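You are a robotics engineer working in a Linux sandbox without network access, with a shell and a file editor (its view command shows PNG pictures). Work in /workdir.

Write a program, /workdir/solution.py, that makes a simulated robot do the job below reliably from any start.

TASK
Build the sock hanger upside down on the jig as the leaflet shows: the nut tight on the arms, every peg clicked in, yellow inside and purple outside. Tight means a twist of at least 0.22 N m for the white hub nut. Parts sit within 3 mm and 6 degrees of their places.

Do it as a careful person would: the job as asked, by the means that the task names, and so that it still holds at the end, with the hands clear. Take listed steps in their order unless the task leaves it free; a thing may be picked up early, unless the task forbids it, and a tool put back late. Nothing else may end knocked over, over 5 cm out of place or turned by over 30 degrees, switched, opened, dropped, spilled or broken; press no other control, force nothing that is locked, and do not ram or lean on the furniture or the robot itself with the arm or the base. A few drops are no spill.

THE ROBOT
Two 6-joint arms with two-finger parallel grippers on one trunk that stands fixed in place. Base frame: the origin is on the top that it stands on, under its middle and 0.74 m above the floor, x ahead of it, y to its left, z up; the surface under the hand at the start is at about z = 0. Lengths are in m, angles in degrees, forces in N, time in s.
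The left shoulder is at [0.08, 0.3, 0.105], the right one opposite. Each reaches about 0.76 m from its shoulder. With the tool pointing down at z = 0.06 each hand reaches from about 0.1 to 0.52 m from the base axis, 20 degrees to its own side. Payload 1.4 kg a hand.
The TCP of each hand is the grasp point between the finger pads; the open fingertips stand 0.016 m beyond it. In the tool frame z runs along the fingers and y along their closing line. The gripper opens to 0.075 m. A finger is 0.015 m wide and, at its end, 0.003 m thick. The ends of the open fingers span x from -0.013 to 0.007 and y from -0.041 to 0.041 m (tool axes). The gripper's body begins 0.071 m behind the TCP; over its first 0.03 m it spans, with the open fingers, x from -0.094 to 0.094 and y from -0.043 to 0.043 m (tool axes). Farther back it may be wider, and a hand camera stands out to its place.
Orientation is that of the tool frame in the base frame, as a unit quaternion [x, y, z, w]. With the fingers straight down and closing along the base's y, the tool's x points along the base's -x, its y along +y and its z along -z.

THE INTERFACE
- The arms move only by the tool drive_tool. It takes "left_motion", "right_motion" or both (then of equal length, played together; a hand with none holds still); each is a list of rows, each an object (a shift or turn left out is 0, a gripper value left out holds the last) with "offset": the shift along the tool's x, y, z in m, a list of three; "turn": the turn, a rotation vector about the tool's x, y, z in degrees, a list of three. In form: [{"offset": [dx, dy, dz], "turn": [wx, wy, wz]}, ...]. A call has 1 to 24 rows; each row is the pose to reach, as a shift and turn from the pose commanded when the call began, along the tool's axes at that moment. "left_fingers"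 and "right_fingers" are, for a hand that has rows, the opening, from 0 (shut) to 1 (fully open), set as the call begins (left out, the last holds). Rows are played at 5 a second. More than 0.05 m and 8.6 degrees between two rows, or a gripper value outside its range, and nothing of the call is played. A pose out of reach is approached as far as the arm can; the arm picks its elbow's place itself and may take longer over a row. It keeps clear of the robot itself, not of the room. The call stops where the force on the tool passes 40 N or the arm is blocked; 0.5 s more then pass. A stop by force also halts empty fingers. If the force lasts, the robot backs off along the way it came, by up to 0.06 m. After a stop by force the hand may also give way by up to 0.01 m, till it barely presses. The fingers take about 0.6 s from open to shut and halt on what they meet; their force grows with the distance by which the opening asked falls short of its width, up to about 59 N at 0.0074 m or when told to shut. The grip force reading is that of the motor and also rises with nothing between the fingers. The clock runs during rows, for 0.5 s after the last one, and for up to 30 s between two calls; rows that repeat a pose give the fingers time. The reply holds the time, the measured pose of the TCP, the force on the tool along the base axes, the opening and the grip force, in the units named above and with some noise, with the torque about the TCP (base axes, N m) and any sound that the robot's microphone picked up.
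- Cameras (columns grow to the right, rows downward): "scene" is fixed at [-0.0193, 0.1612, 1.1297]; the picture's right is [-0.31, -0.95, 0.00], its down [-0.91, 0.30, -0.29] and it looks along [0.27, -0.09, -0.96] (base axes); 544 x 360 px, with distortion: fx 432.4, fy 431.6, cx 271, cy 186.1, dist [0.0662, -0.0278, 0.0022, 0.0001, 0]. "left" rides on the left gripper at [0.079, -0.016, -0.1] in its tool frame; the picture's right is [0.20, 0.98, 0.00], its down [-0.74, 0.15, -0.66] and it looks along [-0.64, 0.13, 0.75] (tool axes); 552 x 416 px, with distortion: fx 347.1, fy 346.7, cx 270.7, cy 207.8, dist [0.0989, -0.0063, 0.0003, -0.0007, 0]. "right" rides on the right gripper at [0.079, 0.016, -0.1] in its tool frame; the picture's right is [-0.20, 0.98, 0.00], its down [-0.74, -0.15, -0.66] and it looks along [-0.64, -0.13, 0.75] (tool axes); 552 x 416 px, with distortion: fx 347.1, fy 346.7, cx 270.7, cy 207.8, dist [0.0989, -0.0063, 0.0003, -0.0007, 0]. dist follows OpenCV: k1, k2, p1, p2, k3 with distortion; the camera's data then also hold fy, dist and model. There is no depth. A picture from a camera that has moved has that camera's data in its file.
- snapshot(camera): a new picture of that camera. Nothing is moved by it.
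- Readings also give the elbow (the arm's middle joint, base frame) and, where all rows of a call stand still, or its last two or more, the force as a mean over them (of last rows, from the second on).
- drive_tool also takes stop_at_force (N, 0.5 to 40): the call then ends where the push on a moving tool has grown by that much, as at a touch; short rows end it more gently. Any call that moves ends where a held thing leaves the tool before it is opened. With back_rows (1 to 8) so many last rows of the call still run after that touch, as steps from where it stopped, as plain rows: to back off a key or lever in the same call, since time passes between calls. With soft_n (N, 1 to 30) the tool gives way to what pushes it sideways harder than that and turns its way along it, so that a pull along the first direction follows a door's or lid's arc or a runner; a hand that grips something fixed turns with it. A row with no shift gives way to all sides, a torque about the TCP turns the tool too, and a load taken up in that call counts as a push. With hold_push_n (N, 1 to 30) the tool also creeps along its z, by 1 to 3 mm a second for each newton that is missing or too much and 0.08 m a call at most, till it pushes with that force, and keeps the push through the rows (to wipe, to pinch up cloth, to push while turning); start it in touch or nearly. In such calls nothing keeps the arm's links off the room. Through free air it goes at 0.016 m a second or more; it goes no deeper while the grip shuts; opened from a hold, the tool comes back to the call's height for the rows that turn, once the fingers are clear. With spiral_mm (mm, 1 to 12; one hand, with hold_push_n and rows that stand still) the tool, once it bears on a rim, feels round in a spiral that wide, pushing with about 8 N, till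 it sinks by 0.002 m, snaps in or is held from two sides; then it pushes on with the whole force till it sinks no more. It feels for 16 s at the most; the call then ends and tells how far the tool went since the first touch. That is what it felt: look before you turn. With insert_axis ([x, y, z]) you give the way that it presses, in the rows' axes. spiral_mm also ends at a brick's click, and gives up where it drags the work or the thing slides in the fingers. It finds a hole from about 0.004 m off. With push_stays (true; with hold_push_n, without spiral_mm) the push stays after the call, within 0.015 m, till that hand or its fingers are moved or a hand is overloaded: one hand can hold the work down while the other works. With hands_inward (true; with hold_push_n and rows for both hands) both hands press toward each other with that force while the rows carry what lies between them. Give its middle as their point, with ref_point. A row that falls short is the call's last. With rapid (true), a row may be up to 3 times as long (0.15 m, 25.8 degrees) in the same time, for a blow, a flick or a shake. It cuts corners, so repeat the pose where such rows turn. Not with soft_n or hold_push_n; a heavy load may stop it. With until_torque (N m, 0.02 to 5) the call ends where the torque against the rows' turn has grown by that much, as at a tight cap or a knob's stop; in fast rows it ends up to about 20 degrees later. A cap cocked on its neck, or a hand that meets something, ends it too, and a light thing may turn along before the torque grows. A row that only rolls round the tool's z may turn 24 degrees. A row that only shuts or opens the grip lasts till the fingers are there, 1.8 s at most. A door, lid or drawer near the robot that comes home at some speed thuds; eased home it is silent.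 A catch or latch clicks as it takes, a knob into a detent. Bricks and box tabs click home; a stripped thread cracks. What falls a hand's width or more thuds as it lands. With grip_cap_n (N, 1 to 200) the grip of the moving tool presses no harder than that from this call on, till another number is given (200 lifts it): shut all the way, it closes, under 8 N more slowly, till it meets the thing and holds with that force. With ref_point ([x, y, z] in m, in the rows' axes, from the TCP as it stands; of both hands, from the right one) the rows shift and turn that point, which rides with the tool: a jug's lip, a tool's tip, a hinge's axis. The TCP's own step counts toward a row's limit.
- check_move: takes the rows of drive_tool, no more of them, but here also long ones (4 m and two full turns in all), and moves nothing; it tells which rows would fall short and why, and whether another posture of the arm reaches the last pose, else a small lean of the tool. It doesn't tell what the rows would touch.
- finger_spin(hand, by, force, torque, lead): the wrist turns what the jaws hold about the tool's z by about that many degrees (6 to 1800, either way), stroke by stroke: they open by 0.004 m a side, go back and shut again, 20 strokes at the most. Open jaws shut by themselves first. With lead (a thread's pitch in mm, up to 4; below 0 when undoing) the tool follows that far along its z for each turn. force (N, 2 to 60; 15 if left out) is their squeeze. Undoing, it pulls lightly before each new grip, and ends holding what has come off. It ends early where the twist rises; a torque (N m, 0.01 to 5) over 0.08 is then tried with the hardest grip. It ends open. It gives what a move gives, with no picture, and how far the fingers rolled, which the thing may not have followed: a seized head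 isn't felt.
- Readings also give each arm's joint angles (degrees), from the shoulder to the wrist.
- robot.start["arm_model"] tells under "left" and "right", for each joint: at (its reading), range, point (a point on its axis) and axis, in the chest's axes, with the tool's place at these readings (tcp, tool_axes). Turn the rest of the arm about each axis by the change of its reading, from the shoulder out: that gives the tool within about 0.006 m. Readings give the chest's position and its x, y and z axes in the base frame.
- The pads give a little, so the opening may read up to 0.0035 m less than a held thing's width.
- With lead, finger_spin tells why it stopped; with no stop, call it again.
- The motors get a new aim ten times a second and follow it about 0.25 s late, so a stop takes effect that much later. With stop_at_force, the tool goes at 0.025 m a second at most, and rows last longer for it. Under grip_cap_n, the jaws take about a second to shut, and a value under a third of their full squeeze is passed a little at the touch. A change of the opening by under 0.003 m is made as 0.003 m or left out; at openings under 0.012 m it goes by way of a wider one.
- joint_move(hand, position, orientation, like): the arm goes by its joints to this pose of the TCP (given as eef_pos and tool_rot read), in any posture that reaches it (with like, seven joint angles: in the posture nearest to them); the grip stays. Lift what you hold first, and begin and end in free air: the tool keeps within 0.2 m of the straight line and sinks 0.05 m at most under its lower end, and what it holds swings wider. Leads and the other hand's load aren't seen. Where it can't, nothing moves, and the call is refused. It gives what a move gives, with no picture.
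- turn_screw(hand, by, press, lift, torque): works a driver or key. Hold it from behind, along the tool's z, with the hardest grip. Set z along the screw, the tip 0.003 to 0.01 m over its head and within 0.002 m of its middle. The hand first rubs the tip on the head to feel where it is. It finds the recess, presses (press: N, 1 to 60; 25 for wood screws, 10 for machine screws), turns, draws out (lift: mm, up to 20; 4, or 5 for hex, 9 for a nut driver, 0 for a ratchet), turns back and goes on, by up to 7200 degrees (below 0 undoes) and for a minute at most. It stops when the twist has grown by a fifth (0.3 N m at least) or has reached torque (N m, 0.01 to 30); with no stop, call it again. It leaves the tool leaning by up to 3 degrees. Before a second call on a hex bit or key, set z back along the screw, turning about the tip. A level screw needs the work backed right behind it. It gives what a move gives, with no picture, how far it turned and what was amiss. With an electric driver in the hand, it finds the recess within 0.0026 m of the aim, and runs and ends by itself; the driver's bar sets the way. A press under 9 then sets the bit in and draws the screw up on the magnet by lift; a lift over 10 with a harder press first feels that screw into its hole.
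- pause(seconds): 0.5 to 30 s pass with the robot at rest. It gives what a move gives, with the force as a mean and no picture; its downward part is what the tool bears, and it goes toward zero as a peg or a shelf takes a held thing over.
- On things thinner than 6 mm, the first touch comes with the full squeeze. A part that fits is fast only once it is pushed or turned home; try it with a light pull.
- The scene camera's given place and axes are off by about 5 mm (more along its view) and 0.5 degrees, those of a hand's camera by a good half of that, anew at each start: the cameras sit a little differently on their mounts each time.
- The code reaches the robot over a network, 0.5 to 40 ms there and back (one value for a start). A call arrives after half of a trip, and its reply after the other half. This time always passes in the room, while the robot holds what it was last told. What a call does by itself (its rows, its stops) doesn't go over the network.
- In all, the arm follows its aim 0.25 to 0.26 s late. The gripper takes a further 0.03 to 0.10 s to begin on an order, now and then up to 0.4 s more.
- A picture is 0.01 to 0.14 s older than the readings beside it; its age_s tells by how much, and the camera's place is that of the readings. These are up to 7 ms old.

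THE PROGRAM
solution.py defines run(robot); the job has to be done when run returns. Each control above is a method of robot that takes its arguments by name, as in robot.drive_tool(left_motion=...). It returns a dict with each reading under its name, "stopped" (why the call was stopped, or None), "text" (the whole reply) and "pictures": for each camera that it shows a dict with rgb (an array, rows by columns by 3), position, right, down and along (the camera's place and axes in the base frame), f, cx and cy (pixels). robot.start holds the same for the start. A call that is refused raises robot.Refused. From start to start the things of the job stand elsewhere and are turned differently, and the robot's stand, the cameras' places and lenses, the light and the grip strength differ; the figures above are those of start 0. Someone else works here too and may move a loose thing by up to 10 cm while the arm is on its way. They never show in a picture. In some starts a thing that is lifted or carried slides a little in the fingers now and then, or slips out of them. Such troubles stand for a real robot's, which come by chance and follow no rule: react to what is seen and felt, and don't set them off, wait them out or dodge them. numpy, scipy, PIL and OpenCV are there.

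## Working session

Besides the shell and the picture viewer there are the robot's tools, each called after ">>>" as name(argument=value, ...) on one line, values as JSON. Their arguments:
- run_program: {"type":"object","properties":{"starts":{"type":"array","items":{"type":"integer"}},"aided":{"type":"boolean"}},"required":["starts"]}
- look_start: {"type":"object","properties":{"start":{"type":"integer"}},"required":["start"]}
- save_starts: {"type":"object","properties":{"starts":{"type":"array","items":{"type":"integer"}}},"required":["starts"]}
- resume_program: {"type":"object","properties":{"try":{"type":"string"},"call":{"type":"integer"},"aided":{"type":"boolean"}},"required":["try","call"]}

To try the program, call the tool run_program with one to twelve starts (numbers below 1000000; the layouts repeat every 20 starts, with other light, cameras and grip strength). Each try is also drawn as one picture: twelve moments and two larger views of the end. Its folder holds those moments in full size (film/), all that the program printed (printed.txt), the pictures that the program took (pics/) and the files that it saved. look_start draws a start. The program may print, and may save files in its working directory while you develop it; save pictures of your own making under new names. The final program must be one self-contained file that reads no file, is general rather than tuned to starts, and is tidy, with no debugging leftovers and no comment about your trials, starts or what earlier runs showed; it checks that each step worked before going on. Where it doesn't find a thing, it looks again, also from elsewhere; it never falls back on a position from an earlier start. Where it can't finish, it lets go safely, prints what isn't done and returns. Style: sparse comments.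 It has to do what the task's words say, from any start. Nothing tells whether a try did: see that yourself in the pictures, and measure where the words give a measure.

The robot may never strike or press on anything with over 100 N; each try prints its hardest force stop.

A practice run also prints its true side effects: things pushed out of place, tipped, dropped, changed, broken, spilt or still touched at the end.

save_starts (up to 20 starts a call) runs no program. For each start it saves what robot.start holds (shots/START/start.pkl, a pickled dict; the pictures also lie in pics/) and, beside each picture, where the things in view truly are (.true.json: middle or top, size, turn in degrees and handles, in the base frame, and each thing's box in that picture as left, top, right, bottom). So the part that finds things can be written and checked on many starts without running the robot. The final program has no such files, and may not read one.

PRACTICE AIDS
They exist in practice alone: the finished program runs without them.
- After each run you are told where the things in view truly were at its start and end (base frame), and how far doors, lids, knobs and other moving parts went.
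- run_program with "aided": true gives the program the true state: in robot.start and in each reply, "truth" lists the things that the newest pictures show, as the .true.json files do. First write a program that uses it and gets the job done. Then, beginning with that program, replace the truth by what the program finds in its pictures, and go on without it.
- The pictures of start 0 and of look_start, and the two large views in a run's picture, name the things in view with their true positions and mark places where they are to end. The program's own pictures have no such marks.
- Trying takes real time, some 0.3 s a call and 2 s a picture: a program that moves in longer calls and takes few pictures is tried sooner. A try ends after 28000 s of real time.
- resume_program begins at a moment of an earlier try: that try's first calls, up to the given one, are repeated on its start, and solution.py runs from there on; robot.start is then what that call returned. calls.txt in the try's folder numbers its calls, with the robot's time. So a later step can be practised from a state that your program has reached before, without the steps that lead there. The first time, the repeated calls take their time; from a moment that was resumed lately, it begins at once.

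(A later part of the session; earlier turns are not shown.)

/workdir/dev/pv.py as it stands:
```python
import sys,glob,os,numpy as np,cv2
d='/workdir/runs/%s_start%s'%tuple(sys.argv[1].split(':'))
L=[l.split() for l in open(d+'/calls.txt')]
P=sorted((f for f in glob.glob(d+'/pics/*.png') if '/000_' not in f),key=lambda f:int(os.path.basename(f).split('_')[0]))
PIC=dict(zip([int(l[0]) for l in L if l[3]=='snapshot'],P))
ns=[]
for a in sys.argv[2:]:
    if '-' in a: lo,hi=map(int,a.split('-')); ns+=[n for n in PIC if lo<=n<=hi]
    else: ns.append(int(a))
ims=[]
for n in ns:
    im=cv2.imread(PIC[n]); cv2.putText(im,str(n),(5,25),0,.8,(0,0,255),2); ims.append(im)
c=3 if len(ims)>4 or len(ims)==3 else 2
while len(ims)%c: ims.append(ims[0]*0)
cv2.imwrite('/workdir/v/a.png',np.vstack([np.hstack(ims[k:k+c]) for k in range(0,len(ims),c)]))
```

View /workdir/v/a.png

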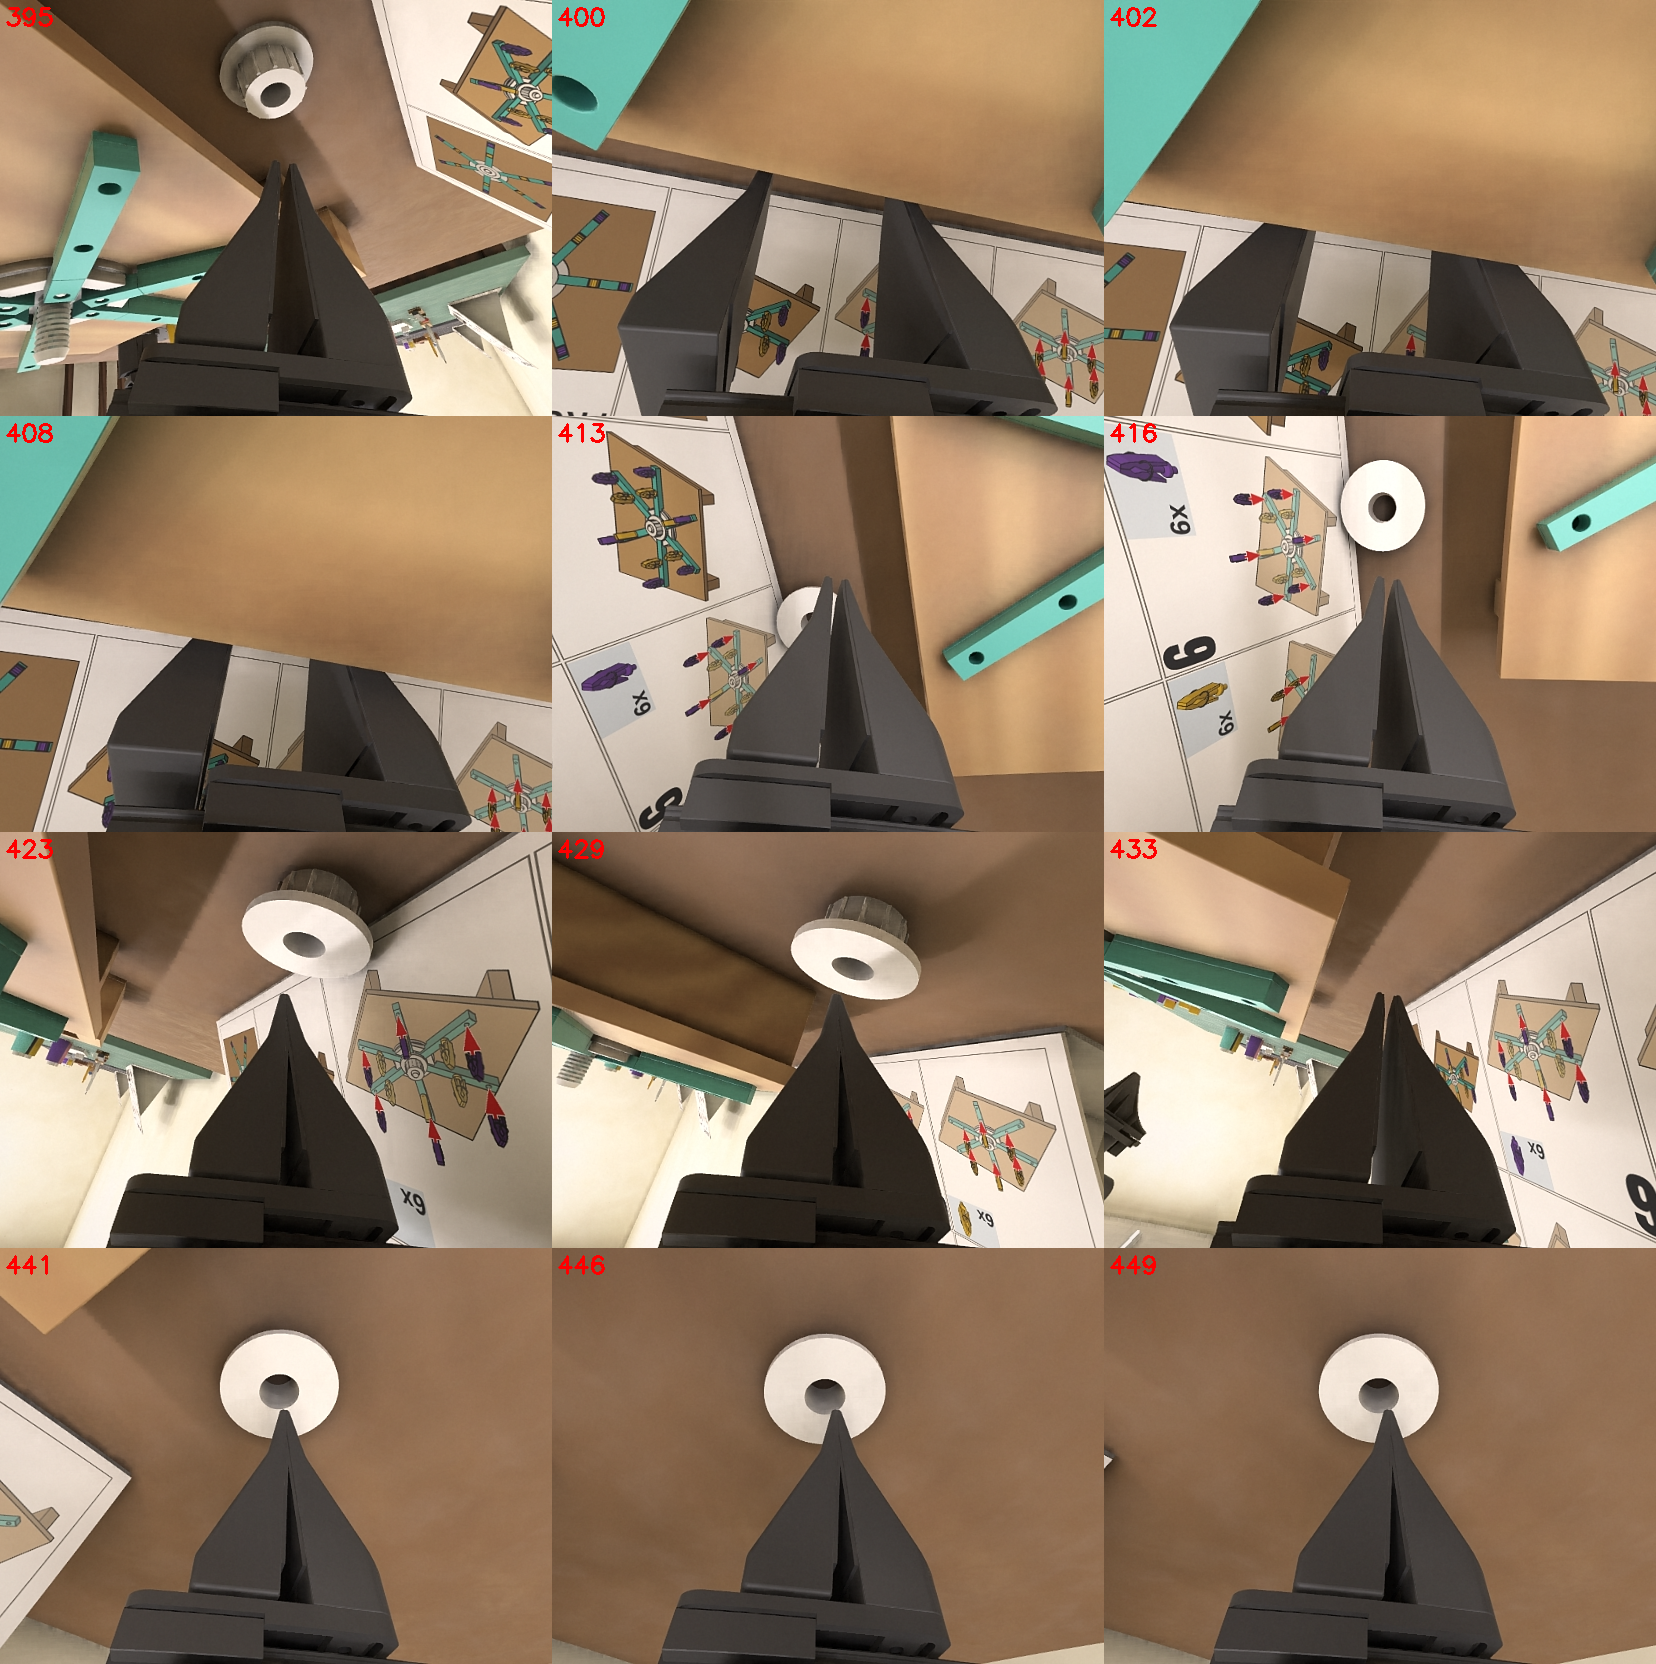

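```bash
cd /workdir; cat src/plan.py; cat /tmp/r22.txt; cd dev; python3 tl.py 052:180 756 1282 | grep -o '\[[^]]*\]' | tr -d '\n' | cut -c1-3500
```

```text
# ---------------------------------------------------------------- planning

Grasp = namedtuple("Grasp", "tool width cost entry opening", defaults=(None, None))
Move = namedtuple("Move", "hand grasp seat cost stops")
Drag = namedtuple("Drag", "hand start end cost")

PAD, TIP = np.array([-0.003, 0.0, 0.006]), np.array([0.0, 0.0, 0.016])
GAPE, LET_GO, HOVER, NEARLY_SHUT, HOOK = 0.014, 0.01, 0.012, 0.004, 0.015
REGRASP_COST, CLICK_FORCE = 3.0, 25


class Seat(namedtuple("Seat", "holder local depth final steady", defaults=(False, True))):
    """A place for a part, in the axes of the thing that takes it, and how deep it goes in."""

    @property
    def pose(self):
        return self.holder.pose @ self.local

    @property
    def clicks(self):
        return self.final and self.holder.kind is ARM


def pinches(point, closing, inward, leans, width, cost=0.0, floor=-100.0):
    """Grasps at a point (mm), leaning about the closing line, with the fingers above a floor."""
    for lean, flip in itertools.product(leans, (1, -1)):
        z = about(closing, lean) @ inward
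        T = frame(z, flip * np.cross(closing, z), np.divide(point, 1000)) @ pose(None, -PAD)
        lowest = apply(T, FINGER_RINGS[:2].reshape(-1, 3) / 1000)[:, 2].min()
        yield Grasp(shifted(T, UP * max(floor / 1000 - lowest, 0)), width / 1000, cost)


def lying_pinches(rest, point, closing, leans, width, floor):
    """Grasps from above on a part that lies on its side."""
    point = 1000 * apply(rest, np.divide(point, 1000))
    for grasp in pinches(point, closing, -UP, leans, width, 1.0, floor):
        yield grasp._replace(tool=inv(rest) @ grasp.tool)


def hub_grasps():
    for yaw in range(0, 180, 15):
        yield from pinches((0, 0, 28), direction(yaw), -UP, range(-70, 71, 10), 15.5, floor=15)
    for yaw in range(30, 360, 60):
        out = direction(yaw)
        yield from pinches(35 * out + 5.5 * UP, UP, -out, range(-45, 46, 15), 11.1, 0.3)
    for x in (-13, 0, 13):
        yield from pinches((x, 0, -13), direction(90), UP, range(-45, 46, 15), 12, 0.6)
    yield from pinches((14, 0, -42), direction(90), UP, range(-105, 106, 15), 5.5, 1.2)


def arm_grasps():
    leans = range(-50, 51, 10)
    for x in (40, 56, 76, 100):
        for grasp in pinches((x, 0, 0), direction(90), -UP, leans, 14, ((x - 48) / 40) ** 2, 2.5):
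            yield grasp._replace(cost=grasp.cost + 0.6 * (grasp.tool[0, 0] > 0))
    for x in (0, 106):
        yield from pinches((x, 0, 0), direction(90), -UP, leans, 14, 2.0, 2.5)
    for x, roll in itertools.product((5, 56, 100), (90, 180, 270)):
        z, width = (10, 10) if x < 22 and roll != 180 else (7.5, 14.5)
        yield from lying_pinches(ARM.resting(roll, 0), (x, 0, z), direction(90), leans, width, 6)


def nut_grasps():
    for yaw in range(0, 180, 15):
        yield from pinches((0, 0, 0), direction(yaw), -UP, range(-70, 71, 10), 34.4, floor=6.5)
        yield from pinches((0, 0, 0), direction(yaw + 7), -UP, range(-25, 26, 10), 34.4, 1.5, 12)
        yield from pinches((0, 0, 2), direction(yaw), UP, range(-90, 91, 15), 54, 1.0)


def end_on(tool):
    """Whether the camera looks along a peg that is held so, and can't see its tip."""
    return tool[2, 0] > 0.2


def peg_grasps():
    grasps = [*pinches((0, 0, 36), direction(90), -UP, range(-60, 61, 10), 11.8, 0.2),
              *pinches((0, 0, 34), direction(0), -UP, range(-60, 61, 10), 15.5)]
    leans = (-44, -40, -34, -28, -15, 0, 15, 28, 34, 40, 44)
    for tilt, roll, width in ((90, 0, 15.5), (94, 90, 11.8), (90, 180, 15.5), (94, 270, 11.8)):
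        grasps += lying_pinches(PEG.resting(tilt, roll), (0, 0, 33), direction(0), leans, width, 2)
    return [grasp._replace(cost=grasp.cost + 1.5 * end_on(grasp.tool)) for grasp in grasps]


@functools.lru_cache(maxsize=None)
def grasps_of(kind):
    def fits(grasp):
        jaws = hand_shape("left", math.ceil(grasp.width * 500 + 1) * 2)
        return jaws.clearance(apply(inv(grasp.tool), kind.shape.probes), 0.01) > 0

    make = {HUB: hub_grasps, ARM: arm_grasps, NUT: nut_grasps, PEG: peg_grasps}[kind]
    return [grasp._replace(entry=grasp.tool, opening=grasp.width + GAPE)
            for grasp in make() if fits(grasp)]


def awkwardness(hand, poses, depths, tools):
    """Cost of every grasp at every pose, infinite where the arm can't come, lift and leave."""
    tools = np.asarray(poses)[:, None] @ np.asarray(tools)
    costs = np.full(tools.shape[:2], np.inf, np.float32)
    low = np.array([(0.099, 0, -0.084, 1), (-0.099, 0.047, -0.059, 1), (-0.099, -0.047, -0.059, 1)])
    likely = (tools[..., 2, 2] < -0.3) & ((tools[..., 2, :] @ low.T).min(-1) > 0.002)
    tools, lifted, backed = tools[likely], tools[likely], tools[likely]
    lifted[:, 2, 3] += np.asarray(depths)[np.nonzero(likely)[0]] + HOVER
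    backed[:, :3, 3] -= STANDOFF * tools[:, :3, 2]
    q, room = hand.solve(np.array([tools, lifted, backed]))
    room, lean = room.min(0), np.degrees(np.arccos(-tools[:, 2, 2].clip(-1, 1)))
    strain = (lean / 35) ** 2 + ((q[0, :, 4] - 90) / 45) ** 2 + (q[0, :, 5] / 200) ** 2
    costs[likely] = np.where(room > 4, strain + 6 / room.clip(1), np.inf)
    return costs


def drawn(tools, shift, turn):
    """Tool poses after a shift of the fingertips and a turn about them."""
    tools = pose(None, shift) @ tools @ pose(None, TIP)
    tools[..., :3, :3] = turn @ tools[..., :3, :3]
    return tools @ pose(None, -TIP)


class Planner:
    """Chooses hand, grasp and seat for a part, by way of rests on the table where needed."""

    def __init__(self, hands, part, shunned=()):
        self.part, self.world, self.shunned = part, hands[0].world, shunned
        self.held = part.parent in hands
        self.hands = [part.parent, part.parent.other] if self.held else hands
        self.grasps = grasps_of(part.kind)
        if self.held:
            tool, width = inv(part.local), part.parent.posture.opening
            self.grasps = [Grasp(tool, width, 0.0, tool, width), *self.grasps]
        self.rooms = [Room(hand, [part]) for hand in self.hands]
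        self.origin = Seat(part, np.eye(4), self.world.sunk(part), False)

    def workable(self, room, seat, grasp):
        tool, opening = seat.pose @ grasp.tool, grasp.width + LET_GO
        if seat is self.origin:
            tool, opening = seat.pose @ grasp.entry, grasp.opening
        lifted = shifted(tool, UP * (seat.depth + HOVER))
        poses = [tool, lifted, *(shifted(tool, -d * tool[:3, 2]) for d in (STANDOFF / 2, STANDOFF))]
        margin = -0.001 if self.held and grasp is self.grasps[0] else 0.0015
        if seat.clicks and not room.can_press(tool, seat.pose[:3, 3], CLICK_FORCE):
            return False
        return all(room.pose_clearance(T, opening, False) > margin for T in poses)

    def skewed(self, count=8000):
        """Grasps that come at the part askew, so that it turns into line as the fingers shut."""
        T, rng, shape = self.part.pose, self.world.rng, self.part.kind.shape
        plain = [grasp for grasp in self.grasps if (T @ grasp.tool)[2, 2] < -0.4]
        plain = [plain[k] for k in rng.integers(len(plain), size=count)]
        skews = rng.uniform(-1, 1, (count, 7)) * rng.uniform(0.1, 1, (count, 1)) ** 0.5
        grasps = []
        for grasp, (yaw, sway, lean, x, y, z, gape) in zip(plain, skews):
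            tool = grasp.tool @ spun(np.eye(4), (0, 1, 0), 6 * lean, PAD)
            entry, pivot = T @ tool, apply(T @ tool, (0, 0, 0.01))
            entry = spun(entry, np.cross(entry[:3, 1], UP), 25 * sway, pivot)
            entry = spun(entry, UP, 50 * yaw, pivot)
            out = pose(None, (0.004 * x, 0, -0.005 * abs(z)))
            cost = grasp.cost / 2 + 2 + 2 * (yaw ** 2 + 2 * sway ** 2 + z ** 2)
            grasps.append(Grasp(tool @ out, grasp.width, cost,
                                inv(T) @ entry @ out @ flat(0, 0.008 * y, 0, 0),
                                min(grasp.opening + 0.03 * abs(yaw) + 0.006 * gape, WIDE_OPEN)))
        found = []
        for hand, room in zip(self.hands, self.rooms):
            costs = awkwardness(hand, [T], [self.origin.depth], [g.entry for g in grasps])[0]
            costs += [grasp.cost for grasp in grasps]
            costs[~room.sift(T @ [g.entry for g in grasps], GAPE)] = np.inf
            usable = (grasps[k] for k in np.argsort(costs)[:min(np.isfinite(costs).sum(), 1500)]
                      if hand.shape(grasps[k].opening - 0.002).clearance(
                          apply(inv(grasps[k].entry), shape.probes), 0.01) > 0.002
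                      and self.workable(room, self.origin, grasps[k]))
            found += itertools.islice(usable, 25)
        return found

    def plan(self, seats):
        """The next move on the cheapest way to one of the final seats, or None."""
        seats = [self.origin, *seats]
        final = np.array([seat.final for seat in seats])
        poses, depths = [seat.pose for seat in seats], [seat.depth for seat in seats]
        tools, _, _, entries, _ = zip(*self.grasps)
        costs = np.array([np.vstack([awkwardness(hand, poses[:1], depths, entries),
                                     awkwardness(hand, poses[1:], depths[1:], tools)])
                          for hand in self.hands])
        costs[:, final] *= 1.5
        costs[:, [seat.clicks for seat in seats]] += [15 * end_on(tool) for tool in tools]
        effort = np.array([[grasp.cost + 2 * sum(
            hand is other and gap(grasp.entry, bad.entry)[1] < 12 for other, bad in self.shunned)
            for grasp in self.grasps] for hand in self.hands], np.float32)[:, None]
        checked, anew = set(), effort.copy()
        if self.held:
            costs[:, 0], checked = np.inf, {(0, 0, 0)}
            costs[0, 0, 0], anew[..., 0] = 0, np.inf
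        for _ in range(400):
            left = np.where(final, 0, np.inf).astype(np.float32)
            for _ in range(3):
                onward = (costs + left[:, None]).min(1, keepdims=True) + anew
                left = np.minimum(left, (costs + onward).min((0, 2)) + REGRASP_COST)
                left[0] = np.inf
            totals = costs[:, :1] + effort + costs + left[:, None]
            h, s, g = np.unravel_index(totals.argmin(), totals.shape)
            if np.isinf(totals[h, s, g]):
                return None
            move = self.hands[h], self.grasps[g], seats[s], totals[h, s, g]
            touches = [(h, 0, g), (h, s, g)]
            while not final[s] and len(touches) < 10:
                totals, here = costs[:, s:s + 1] + anew + costs + left[:, None], s
                h, s, g = np.unravel_index(totals.argmin(), totals.shape)
                touches += [(h, here, g), (h, s, g)]
            if all(self._holds(touch, seats, costs, checked) for touch in touches):
                return Move(*move, [seats[s] for _, s, _ in touches[2::2]])
        return None

    def _holds(self, touch, seats, costs, checked):
        """Check a grasp for collisions; if it fails, weed out more of those at the same seat."""
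        h, s, g = touch
        others = [k for k in np.argsort(costs[h, s]) if (h, s, k) not in checked]
        for k in [g, *others[:len(seats) // 100]]:
            if (h, s, k) not in checked and np.isfinite(costs[h, s, k]):
                checked.add((h, s, k))
                if not self.workable(self.rooms[h], seats[s], self.grasps[k]):
                    costs[h, s, k] = np.inf
            if np.isfinite(costs[touch]):
                return True
        return False

    def rests(self, attitudes=None):
        """Free places where the part can be put down to be taken anew."""
        world, kind, room = self.world, self.part.kind, self.rooms[0]
        yaws = range(0, 360, 30)
        seats = [Seat(world.tray, flat(*np.divide(hole, 1000), yaw), STEM / 1000)
                 for hole in world.free_holes() if kind is PEG and not attitudes for yaw in yaws]
        radius = kind.shape.radius + 0.02
        column = Shape([lathe([(1000 * radius, 3), (1000 * radius, 100)], n=10)], step=2)
        feet = [hand.foot for hand in self.hands]
        tops = np.array([world.support(SPOTS + radius * direction(yaw)) for yaw in yaws])
        near = abs(np.linalg.norm(SPOTS[:, None] - feet, axis=2).min(1) - 0.36) < 0.19
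        near &= apply(inv(world.wall()), SPOTS)[:, 0] < -0.18
        level = (SPOTS + np.outer(tops[0], UP))[near & (tops.std(0) < 1e-6) & world.on_table(SPOTS)]
        spots = []
        for spot in world.rng.permutation(level):
            if (all(np.linalg.norm(spot - other) > 0.07 for other in spots)
                    and room.clearance(column, pose(None, spot)) > 0):
                spots.append(spot)
        back = inv(world.jig.pose)
        return seats + [Seat(world.jig, back @ flat(*spot, yaw) @ rest, 0.0, steady=not attitudes)
                        for spot in spots for rest in attitudes or kind.steady
                        for yaw in (yaws[:1] if kind is NUT and rest[2, 2] > 0.9 else yaws)]

    def rest_at(self, seats):
        move = self.plan([seat._replace(final=True) for seat in seats])
        return move and move._replace(seat=move.seat._replace(final=False))

    def unload(self, stops=()):
        """A move that puts the held part down, if need be in a way that it can't stay in."""
        T = self.part.pose
        lowest = apply(T, self.part.kind.shape.corners)[:, 2].min()
        T = shifted(T, -np.append(self.part.centre[:2], lowest))
        move = self.rest_at([*stops, *self.rests()])
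        for rise in (0.0, 0.005, 0.012):
            move = move or self.rest_at(self.rests([shifted(T, rise * UP)]))
        return move

    def roll_over(self):
        """A move that stands an overturned arm on an edge, from which it tips towards upright."""
        _, sideways, upright = self.part.pose[2, :3]
        if self.part.kind is not ARM or upright > 3 * abs(sideways):
            return None
        roll = 33 if upright > -0.3 else 123
        move = self.rest_at(self.rests([shifted(ARM.resting(tilt, 0), 0.006 * UP)
                                        for tilt in (roll, -roll)]))
        if move is None:
            return self.rest_at(self.rests())
        return move._replace(seat=move.seat._replace(local=shifted(move.seat.local, -0.006 * UP)))

    def best(self, goals, stops=()):
        move = self.plan(goals)
        if move is None or move.cost > REGRASP_COST + 5:
            seats = [*goals, *stops, *self.rests()]
            move = self.plan(seats) or move
            if not self.held and (move is None or len(self.shunned) > 1):
                self.grasps = self.grasps + self.skewed()
                move = self.plan(seats) or move
        return move

    def touches(self, hand, draws, hook):
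        """Tool poses with the shut fingertips on the part, by lean, sway, roll and mm along it."""
        part, shape = self.part, self.part.kind.shape
        places, spots = np.linspace(-53, 53, 11) * (part.kind is ARM), []
        for x in places / 1000:
            plumb = part.top + x * part.pose[:3, 0] - np.outer(np.arange(0, 0.05, 0.001), UP)
            spots.append(plumb[shape.distance(apply(inv(part.pose), plumb)).clip(0.0005).argmin()])
        tools, tips = np.tile(np.eye(4), (len(draws), 1, 1)), hand.shape(0).corners
        tools[:, :3, :3] = Rotation.from_euler("YXZ", draws[:, :3], degrees=True).as_matrix()
        tools = flat(0, 0, 0, heading(part.centre - hand.foot)) @ tools @ downward((0, 0, 0), 0)
        tips = apply_each(tools, tips[tips[:, 2] > 0])
        lowest = np.exp((tips[..., 2:].min(1, keepdims=True) - tips[..., 2:]) / 0.0005)
        tools[:, :3, 3] = np.array(spots)[abs(draws[:, 3:] - places).argmin(1)]
        tools[:, :3, 3] -= (tips * lowest).sum(1) / lowest.sum(1)
        # Leaning fingers hook over an arm's far edge, as it rolls when drawn by its middle.
        across = np.cross(UP, part.pose[:3, 0]) * (part.kind is ARM)
        tools[:, :3, 3] += np.outer(hook * tools[:, :3, 2] @ across, across)
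        return tools

    def presses(self, hand, room, hook):
        """Random touches that have room; where they are rare, more are drawn near the best."""
        rng, found = self.world.rng, []
        draws = rng.uniform((-70, -45, -125, -58), (45, 45, 125, 58), (30000, 4))
        for _ in range(5):
            tools = self.touches(hand, draws, hook)
            kept = np.flatnonzero(hand.solve(tools)[1] > 4)[:3000]
            kept = kept[room.sift(tools[kept], 0)]
            gaps = np.array([room.pose_clearance(T, 0) for T in tools[kept]])
            found += list(tools[kept[gaps > 0.003]])
            if len(found) > 500 or not len(kept):
                break
            draws = rng.normal(rng.choice(draws[kept[np.argsort(-gaps)[:12]]], 1000), (2, 5, 6, 7))
        return np.reshape(found, (-1, 4, 4))

    def drags(self, hand, room, hook):
        """Straight strokes along which a hand can draw the part; a flat hand may right itself."""
        part, presses = self.part, self.presses(hand, room, hook)
        across = direction(heading(part.centre - hand.foot) + 90)
        for yaw, righting in itertools.product(range(0, 360, 15), (False, True)):
            starts, stages = presses, [(0.02 * UP, np.eye(3))]
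            for length in np.arange(0.015, 0.2, 0.015):
                shift, turn = length * direction(yaw), about(across, 180 * length * righting)
                stages += [(shift, turn), (shift + 0.02 * UP, turn)]
                for stage in stages[-2:]:
                    starts = starts[room.sift(drawn(starts, *stage), 0)]
                overhanging = (inv(part.pose) @ starts)[:, 0, 3] < NOTCH / 1000
                steepest = starts[np.argsort(starts[:, 2, 2] + 0.15 * overhanging)]
                usable = (T for T in (*steepest[:20], *steepest[20::len(starts) // 40 + 1]) if all(
                    room.pose_clearance(drawn(T, *stage), 0) > 0.003 for stage in stages[::-1]))
                blocked = room.clearance(part.kind.shape, shifted(part.pose, shift + 0.004 * UP))
                if blocked < 0 or (start := next(usable, None)) is None:
                    break
                reach = np.linalg.norm(part.centre + shift - hand.foot)
                if self.world.on_table(part.centre + shift):
                    yield Drag(hand, start, drawn(start, shift, turn),
                               40 * abs(reach - 0.35) + 0.045 / length + righting)

    def drag(self, least_length, hook=HOOK):
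        """A stroke that draws a part which can't be gripped to a handier place, or None."""
        options = []
        for hand, room in zip(self.hands, self.rooms):
            for drag in self.drags(hand, room, hook):
                shift = apply(drag.end, TIP) - apply(drag.start, TIP)
                seat = Seat(self.part, pose(None, shift @ self.part.pose[:3, :3]), 0.0)
                costs = awkwardness(hand, [seat.pose], [0], [g.tool for g in self.grasps])[0]
                grips = sum(np.isfinite(costs[k]) and self.workable(room, seat, self.grasps[k])
                            for k in np.argsort(costs)[:12])
                if grips or np.linalg.norm(shift) > least_length:
                    options.append(drag._replace(cost=drag.cost - 3 * math.sqrt(grips)))
        if hook and not options:
            return self.drag(least_length, 0.0)
        return min(options, key=lambda drag: drag.cost, default=None)


def next_pair(hands, parts, places):
    """Match parts to places, and return the match for the place that is hardest to reach."""
    world, grasps = hands[0].world, grasps_of(parts[0].kind)
    tools = [grasp.tool for grasp in grasps]
    picks = np.array([awkwardness(hand, [part.pose for part in parts],
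                                  [world.sunk(part) for part in parts], tools) for hand in hands])
    picks += [grasp.cost for grasp in grasps]
    puts = np.array([[awkwardness(hand, [seat.pose for seat in place],
                                  [seat.depth for seat in place], tools).min(0)
                      for place in places] for hand in hands])
    hardness = puts.min((0, 2)).clip(0, 20)
    apart = picks.min((0, 2)).clip(0, 20)[:, None] + hardness + REGRASP_COST
    costs = np.minimum((picks[:, :, None] + puts[:, None]).min((0, 3)), apart)
    costs += 0.01 * np.outer(picks.min((0, 2)).clip(0, 20), hardness)
    p, s = max(zip(*linear_sum_assignment(costs)), key=lambda pair: hardness[pair[1]])
    return parts[p], places[s]
052:190 | -33 -37 n13 j-4.6,0.9,0.1 | + + +46 n72 j-0.2,0.1,0.3 40s
052:180 | +35 +35 + -29 + +33 n33 j0.3,0.3,0.5 | +36 +37 +36 + + n50 j-0.1,-0.0,0.5 27s
052:182 | +41 +40 + + +39 n37 j0.4,0.6,-0.8 | +36 +39 +38 + +32 + n73 j0.4,0.9,-0.1 32s
052:183 | + + + -33 +33 n53 j0.1,0.5,0.1 | +46 + +47 + n62 j0.0,-0.1,0.4 24s
[756 l 407,310,57][761 l 362,472,56][764 l 365,471,58][769 l 412,294,55][772 l 415,299,55][777 l 368,474,54][780 l 364,471,58][785 l 407,310,55][788 l 405,313,57][793 l 358,489,55][796 l 357,486,56][802 l 410,295,55][805 l 408,299,58][811 l 356,489,54][814 l 356,484,58][820 l 408,292,54][824 l 376,235,130][828 l 405,294,59][834 l 353,485,55][838 l 379,432,89][842 l 352,484,58][848 l 404,293,54][851 l 404,297,56][857 l 353,488,54][861 l 341,484,100][865 l 347,488,61][870 l 391,407,54][874 l 392,407,57][879 l 410,334,55][883 l 406,369,82][886 l 466,265,62][889 l 401,378,73][894 l 409,335,59][899 l 376,454,55][903 l 348,453,94][907 l 371,453,59][912 l 411,305,54][915 l 410,306,57][920 l 362,482,54][923 l 358,483,58][929 l 411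,291,56][932 l 407,298,55][938 l 354,487,53][941 l 361,483,58][947 l 413,289,53][950 l 413,290,57][956 l 360,482,56][961 l 315,512,69][965 l 355,479,57][971 l 408,286,57][975 l 361,249,128][979 l 374,419,80][984 l 405,304,81][987 l 399,309,79][993 l 348,501,77][997 l 248,673,135][1000 l 266,554,62][1003 l 68,700,69][1006 l 345,413,96][1011 r 347,-394,94][1014 r 196,-325,98][1017 r 324,-424,83][1022 l 254,429,137][1025 l 368,383,91][1030 l 402,325,61][1035 l 359,488,56][1039 l 394,448,90][1043 l 356,484,58][1049 l 407,292,54][1053 l 422,303,95][1056 l 502,160,136][1060 l 418,185,172][1063 l 356,398,81][1066 l 445,293,61][1070 l 406,297,55][1076 l 355,488,55][1079 l 354,483,57][1085 l 404,290,54][1088 l 404,290,57][1094 l 353,482,54][1097 l 350,480,58][1102 l 394,400,54][1105 l 393,400,57][1110 l 412,328,56][1113 l 411,331,58][1118 l 380,449,54][1121 l 377,446,58][1126 l 407,329,54][1129 l 403,333,56][1134 l 367,464,54][1137 l 374,460,57][1142 l 412,310,53][1146 l 414,343,88][1150 l 373,431,79][1155 l 407,304,79][1158 l 407,307,79][1163 l 360,483,76][1166 l 407,323,56][1171 l 366,472,54][1174 l 361,470,58][1179 l 408,293,53][1182 l 405,296,56][1188 l 356,486,55][1191 l 358,480,57][1197 l 407,288,54][1200 l 407,289,57][1206 l 356,481,54][1209 l 358,476,57][1215 l 408,284,54][1219 l 402,246,94][1223 l 405,291,60][1229 l 352,482,55][1232 l 354,479,58][1238 l 406,286,56][1241 l 403,288,58][1247 l 350,481,54][1251 l 351,484,99][1254 l 370,398,96][1260 r 216,238,127][1266 l 424,469,96][1269 l 342,400,81][1274 r 274,-353,108][1277 r 236,-356,115][1280 r 444,-585,70]
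```

```bash
cd /workdir/dev; cat r12.py x_roll.py mk.sh ed.py; cat /tmp/r22.txt | tail -n +5; tail -1 ../runs/052_start186/calls.txt; cat ../runs/052_start186/printed.txt; python3 tl.py 052:186 760 1400 | grep -o '\[[^]]*\]' | tr -d '\n' | tail -c 2600
```

```text
from off import *
L=loadlog('045:146'); b=builder(L,55); m=Planner(b.hands,b.hands[0].load).unload(); print('unload',m and m.seat.pose[:3,3].round(3))
for st in (140,143,145,149,159):
    L=loadlog(f'041:{st}'); pegs=[]; hub=None; arms={}
    for k,e in enumerate(L):
        for t in (e.get('r') or {}).get('truth') or []:
            if t['name']=='hanger hub': hub=t
            if hub and 'peg' in t['name'] and abs(t['centre'][2]-.106)<.0015:
                d=np.subtract(t['centre'],hub['centre'])
                pegs=[p for p in pegs if np.linalg.norm(p[0]-d)>.02]+[(d,t,hub['yaw'],k)]
    print(st,len(L),len(pegs),' '.join(f"{t['name'][0]}{np.hypot(*d[:2])*1000:.0f}/{wrap(heading(d)-y,60):.1f}/{wrap(t['yaw']-y,60):.0f}/{t['tilt']}@{k}" for d,t,y,k in pegs))


def _drill(self):
    world = self.world
    self.lookout.survey(); self.lookout.calibrate()
    arm = min((a for a in world.arms if a.known), key=lambda a: min(abs(np.linalg.norm(a.centre - h.foot) - .38) for h in self.hands))
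    out = []
    for n in range(8):
        try:
            self.lookout.search([arm], 8)
            t0 = angle(arm.pose[:3, 2], UP)
            for _ in range(2):
                pl = Planner(self.hands, arm)
                if t0 < 20:
                    move = pl.rest_at(pl.rests([shifted(ARM.resting(t, 0), 0.006 * UP) for t in (57, -57)]))
                    move = move and move._replace(seat=move.seat._replace(local=shifted(move.seat.local, -0.006 * UP)))
                else: move = pl.roll_over()
                if not move: raise Setback('no move')
                note('move', arm, move)
                if pl.held:
                    self.set_down(arm, move.hand, move.seat); break
                self.pick(arm, move.hand, move.grasp)
            self.lookout.search([arm], 8)
            e = next(e for e in LOG[::-1] if e['call'] == 'snapshot')
            t = min((t for t in e['r']['truth'] if t['name'] == 'hanger arm'), key=lambda t: np.linalg.norm(t['centre'] - arm.centre))
            out.append(f"{t0:.0f}>{angle(arm.pose[:3, 2], UP):.0f}({t['tilt']})")
        except Setback as s:
            note('setback', s); out.append('x')
    print(*out)
Builder.build = _drill
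Builder.undone = lambda s: ['drill']

_ag = arm_grasps
def arm_grasps():
    yield from _ag()
    for x in (5, 56, 100): yield from lying_pinches(ARM.resting(0, 0), (x, 0, 7.5), direction(90), range(-50, 51, 10), 14, 6)
#!/bin/bash
# mk.sh [extra files]: dev build
cd /workdir; cat src/{kin,shape,models,vision,world,motion,plan,look}.py "$@" dev/rec.py > solution.py; python3 -B -c "import solution"
def ed(path,*pairs):
    path='/workdir/src/'+path+'.py' if '/' not in path else path
    s=open(path).read()
    for a,b in zip(pairs[::2],pairs[1::2]):
        if isinstance(a,tuple):
            assert s.count(a[0])==1,(s.count(a[0]),a[0]); i=s.index(a[0]); j=s.index(a[1],i+1) if a[1] else len(s); s=s[:i]+b+s[j:]
        else:
            assert s.count(a)==1,(s.count(a),a); s=s.replace(a,b)
    open(path,'w').write(s)
052:186 | +34 + + +31 +34 n62 j0.1,0.1,0.1 | +50 + + n44 j-0.1,0.3,0.7 23s
052:197 | +39 + +40 +33 + +36 n36 j0.0,-0.0,-0.6 | +39 +41 +41 + + n70 j0.1,0.5,0.4 25s
049:169 | +35 + + +32 +34 n56 j0.7,0.1,0.1 | +51 +51 + n42 j0.2,0.2,0.4 24s
1424 2333.0 s joint_move
The sock hanger is built, true to 1.8 mm.
[776 l 451,180,109][781 l 227,3,83][783 l 229,0,70][788 l 235,-4,53][790 l 235,-3,73][793 l 471,106,144][795 l 468,105,135][799 l 468,104,127][808 l 458,100,147][812 l 192,-33,84][814 l 194,-35,71][819 l 198,-39,54][821 l 200,-39,72][824 l 505,244,140][826 l 504,245,132][830 l 504,243,127][836 l 496,251,148][843 r 131,-39,90][845 r 128,-38,78][850 r 125,-34,60][852 r 127,-36,82][855 r 230,-1,81][857 r 231,-2,72][864 r 230,-1,59][867 r 224,-6,86][872 l 222,5,82][874 l 227,0,70][879 l 234,-5,55][881 l 234,-3,75][884 l 525,164,145][886 l 526,166,140][891 l 524,166,132][900 l 527,164,141][905 l 527,163,130][913 l 515,166,147][917 l 198,102,84][919 l 200,100,71][924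 l 202,97,55][926 l 203,97,75][929 l 428,261,145][931 l 429,260,136][935 l 429,260,129][943 l 424,258,150][947 l 198,31,83][949 l 197,30,72][954 l 202,28,55][956 l 202,28,73][959 l 395,130,145][961 l 393,129,135][965 l 394,129,129][972 l 390,133,149][975 l 141,32,84][977 l 137,30,74][982 l 135,27,57][984 l 136,28,77][990 l 372,206,146][992 l 373,203,139][996 l 371,203,131][1004 l 366,202,154][1008 l 224,74,78][1010 l 229,72,66][1015 l 235,64,51][1017 l 237,65,72][1020 l 482,60,143][1022 l 483,61,134][1028 l 483,61,130][1031 l 483,61,136][1037 l 485,62,128][1046 l 468,55,143][1050 l 259,42,79][1052 l 262,35,67][1057 l 269,30,51][1059 l 268,31,72][1062 l 535,279,142][1064 l 533,281,132][1068 l 534,278,126][1077 l 524,291,140][1081 l 116,7,78][1083 l 110,1,67][1088 l 102,-5,54][1090 l 102,-5,74][1094 l 569,155,166][1096 l 569,155,131][1103 l 569,154,128][1112 l 547,158,139][1118 l 164,66,85][1120 l 164,64,72][1125 l 167,62,54][1127 l 167,63,73][1130 l 364,96,144][1132 l 364,98,135][1136 l 364,96,128][1144 l 362,102,148][1148 l 160,-3,85][1150 l 165,-3,73][1155 l 165,-6,55][1157 l 165,-6,76][1160 l 417,305,144][1162 l 415,304,134][1166 l 415,303,128][1174 l 411,302,148][1178 l 160,-71,87][1180 l 161,-74,73][1185 l 165,-76,55][1187 l 166,-76,75][1190 l 330,217,143][1192 l 330,217,134][1197 l 330,215,126][1203 l 333,223,151][1209 l 371,233,164][1212 l 396,233,155][1215 l 496,202,156][1218 l 398,172,156][1221 l 436,169,193][1225 l 481,206,160][1229 l 324,215,151][1231 l 326,214,142][1249 l 349,202,210][1253 l 325,221,154][1255 l 327,221,141][1273 l 370,236,163][1277 l 553,153,146][1279 l 560,154,137][1296 l 514,204,157][1300 l 353,106,150][1302 l 357,101,137][1316 l 343,170,195][1320 l 477,82,149][1322 l 479,73,138][1339 l 427,103,155][1343 l 527,286,146][1345 l 532,280,135][1363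 l 470,213,155][1367 l 353,111,151][1369 l 354,106,138][1384 l 380,150,163][1388 l 466,57,148][1390 l 472,58,136]
```

View /workdir/runs/052_start186/film.png

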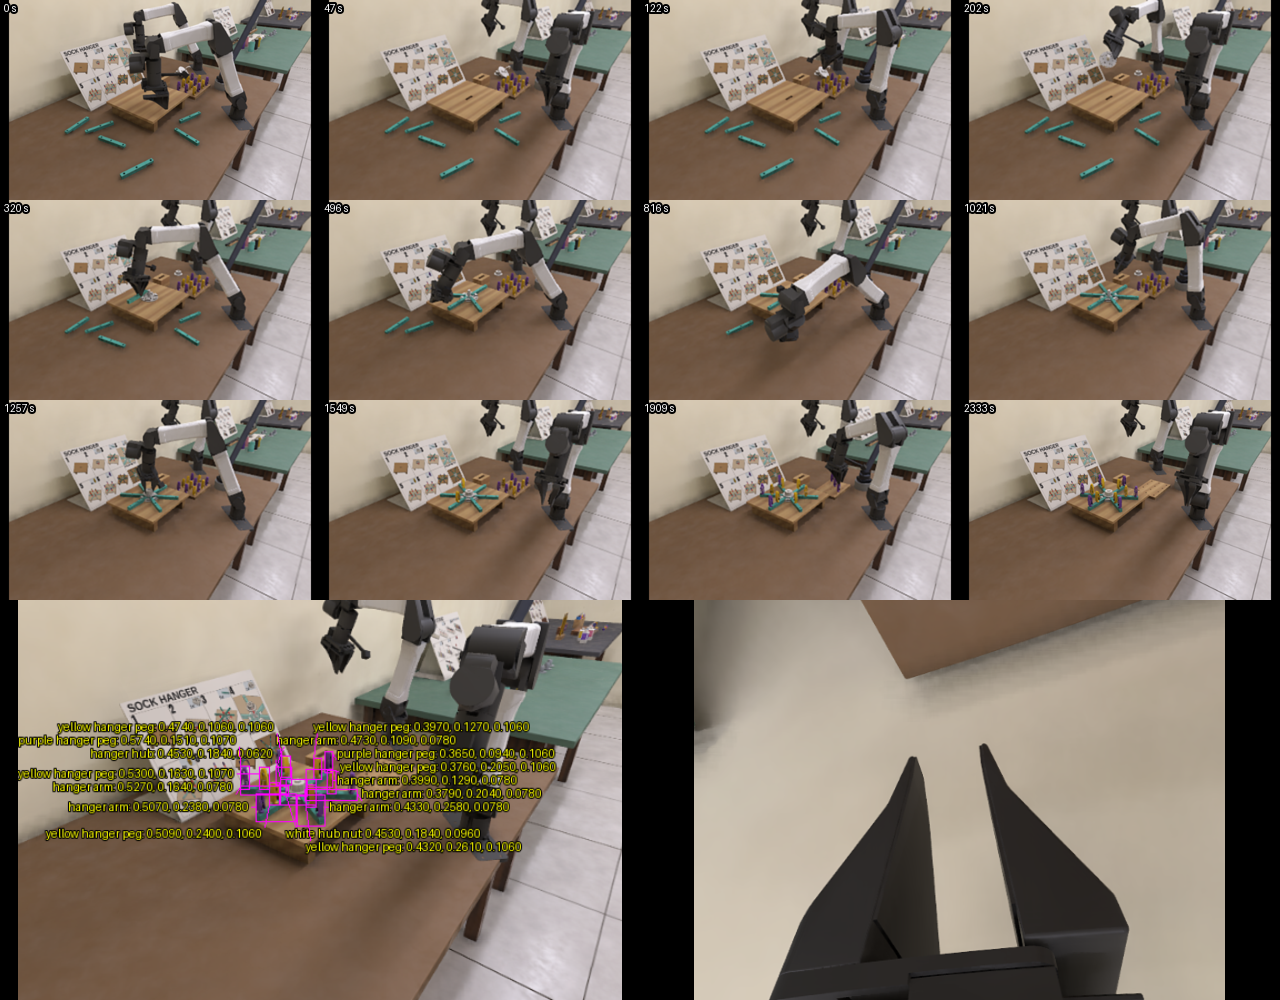

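```bash
cd /workdir/dev; cat /tmp/r22.txt | tail -n +8; python3 pv.py 052:186 1096 1103 1112 1277 1279 1296; python3 tl.py 052:186 1088 1112;  python3 tl.py 052:186 1273 1296; python3 tl.py 052:186 1388 1424
```

```text
049:173 | +37 + + +30 + + n34 j0.1,-0.0,-0.5 | +43 +45 +45 + + n67 j0.8,0.7,0.7 25s
049:174 | +38 + +39 +32 + +36 n32 j0.2,-0.0,0.2 | +39 +41 +41 + + + n66 j0.6,0.6,0.5 26s
049:175 | + + +34 +27 + +30 n42 j-0.4,0.5,-0.1 | +39 + + + n68 j0.5,0.3,0.2 21s
049:176 | + + + +32 n40 j-0.1,0.7,0.2 | +46 + + + n70 j0.2,-0.1,0.5 31s
049:178 | +38 +37 + +41 +36 n28 j0.3,0.4,-0.1 | +33 +35 +35 + + n61 j0.2,-0.0,0.7 25s
047:161 | +26 + -17 +29 + +34 n91 j-0.3,0.8,0.8 | + + n62 j0.1,-0.0,0.2 52s
047:164 | +37 + +32 + +36 n35 j0.0,0.9,-0.4 | +40 +41 +41 + + n71 j0.0,0.3,0.4 22s
 [1088 l 102,-5,54] 1.8 [1090 l 102,-5,74] 5.9 0.9 J [1094 l 569,155,166] 2.0 [1096 l 569,155,131] 2.9 2.7 2.7 2.8 1.7 2.5 [1103 l 569,154,128] 1.2 1.2 1.1 1.1 1.1 2.4 1.1 1.7 [1112 l 547,158,139]
 [1273 l 370,236,163] 1.1 3.3 J [1277 l 553,153,146] 2.8 [1279 l 560,154,137] 1.7 2.7 2.3 0.9 1.0 0.9 0.9 0.9 0.9 1.2 1.7 1.0 J 1.9 4.5 J [1296 l 514,204,157]
 [1388 l 466,57,148] 2.8 [1390 l 472,58,136] 1.7 2.7 2.1 0.9 0.9 1.0 1.1 1.7 1.0 J 2.4 4.0 J [1404 l 460,202,175] 2.4 J [1407 l 348,203,211] 1.5 J [1410 l 402,251,211] 1.9 J [1413 l 477,216,193] 2.8 J [1416 l 382,227,173] 4.0 J [1419 l 427,104,158] 4.8 J [1422 l 481,204,161] 5.1 J
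```

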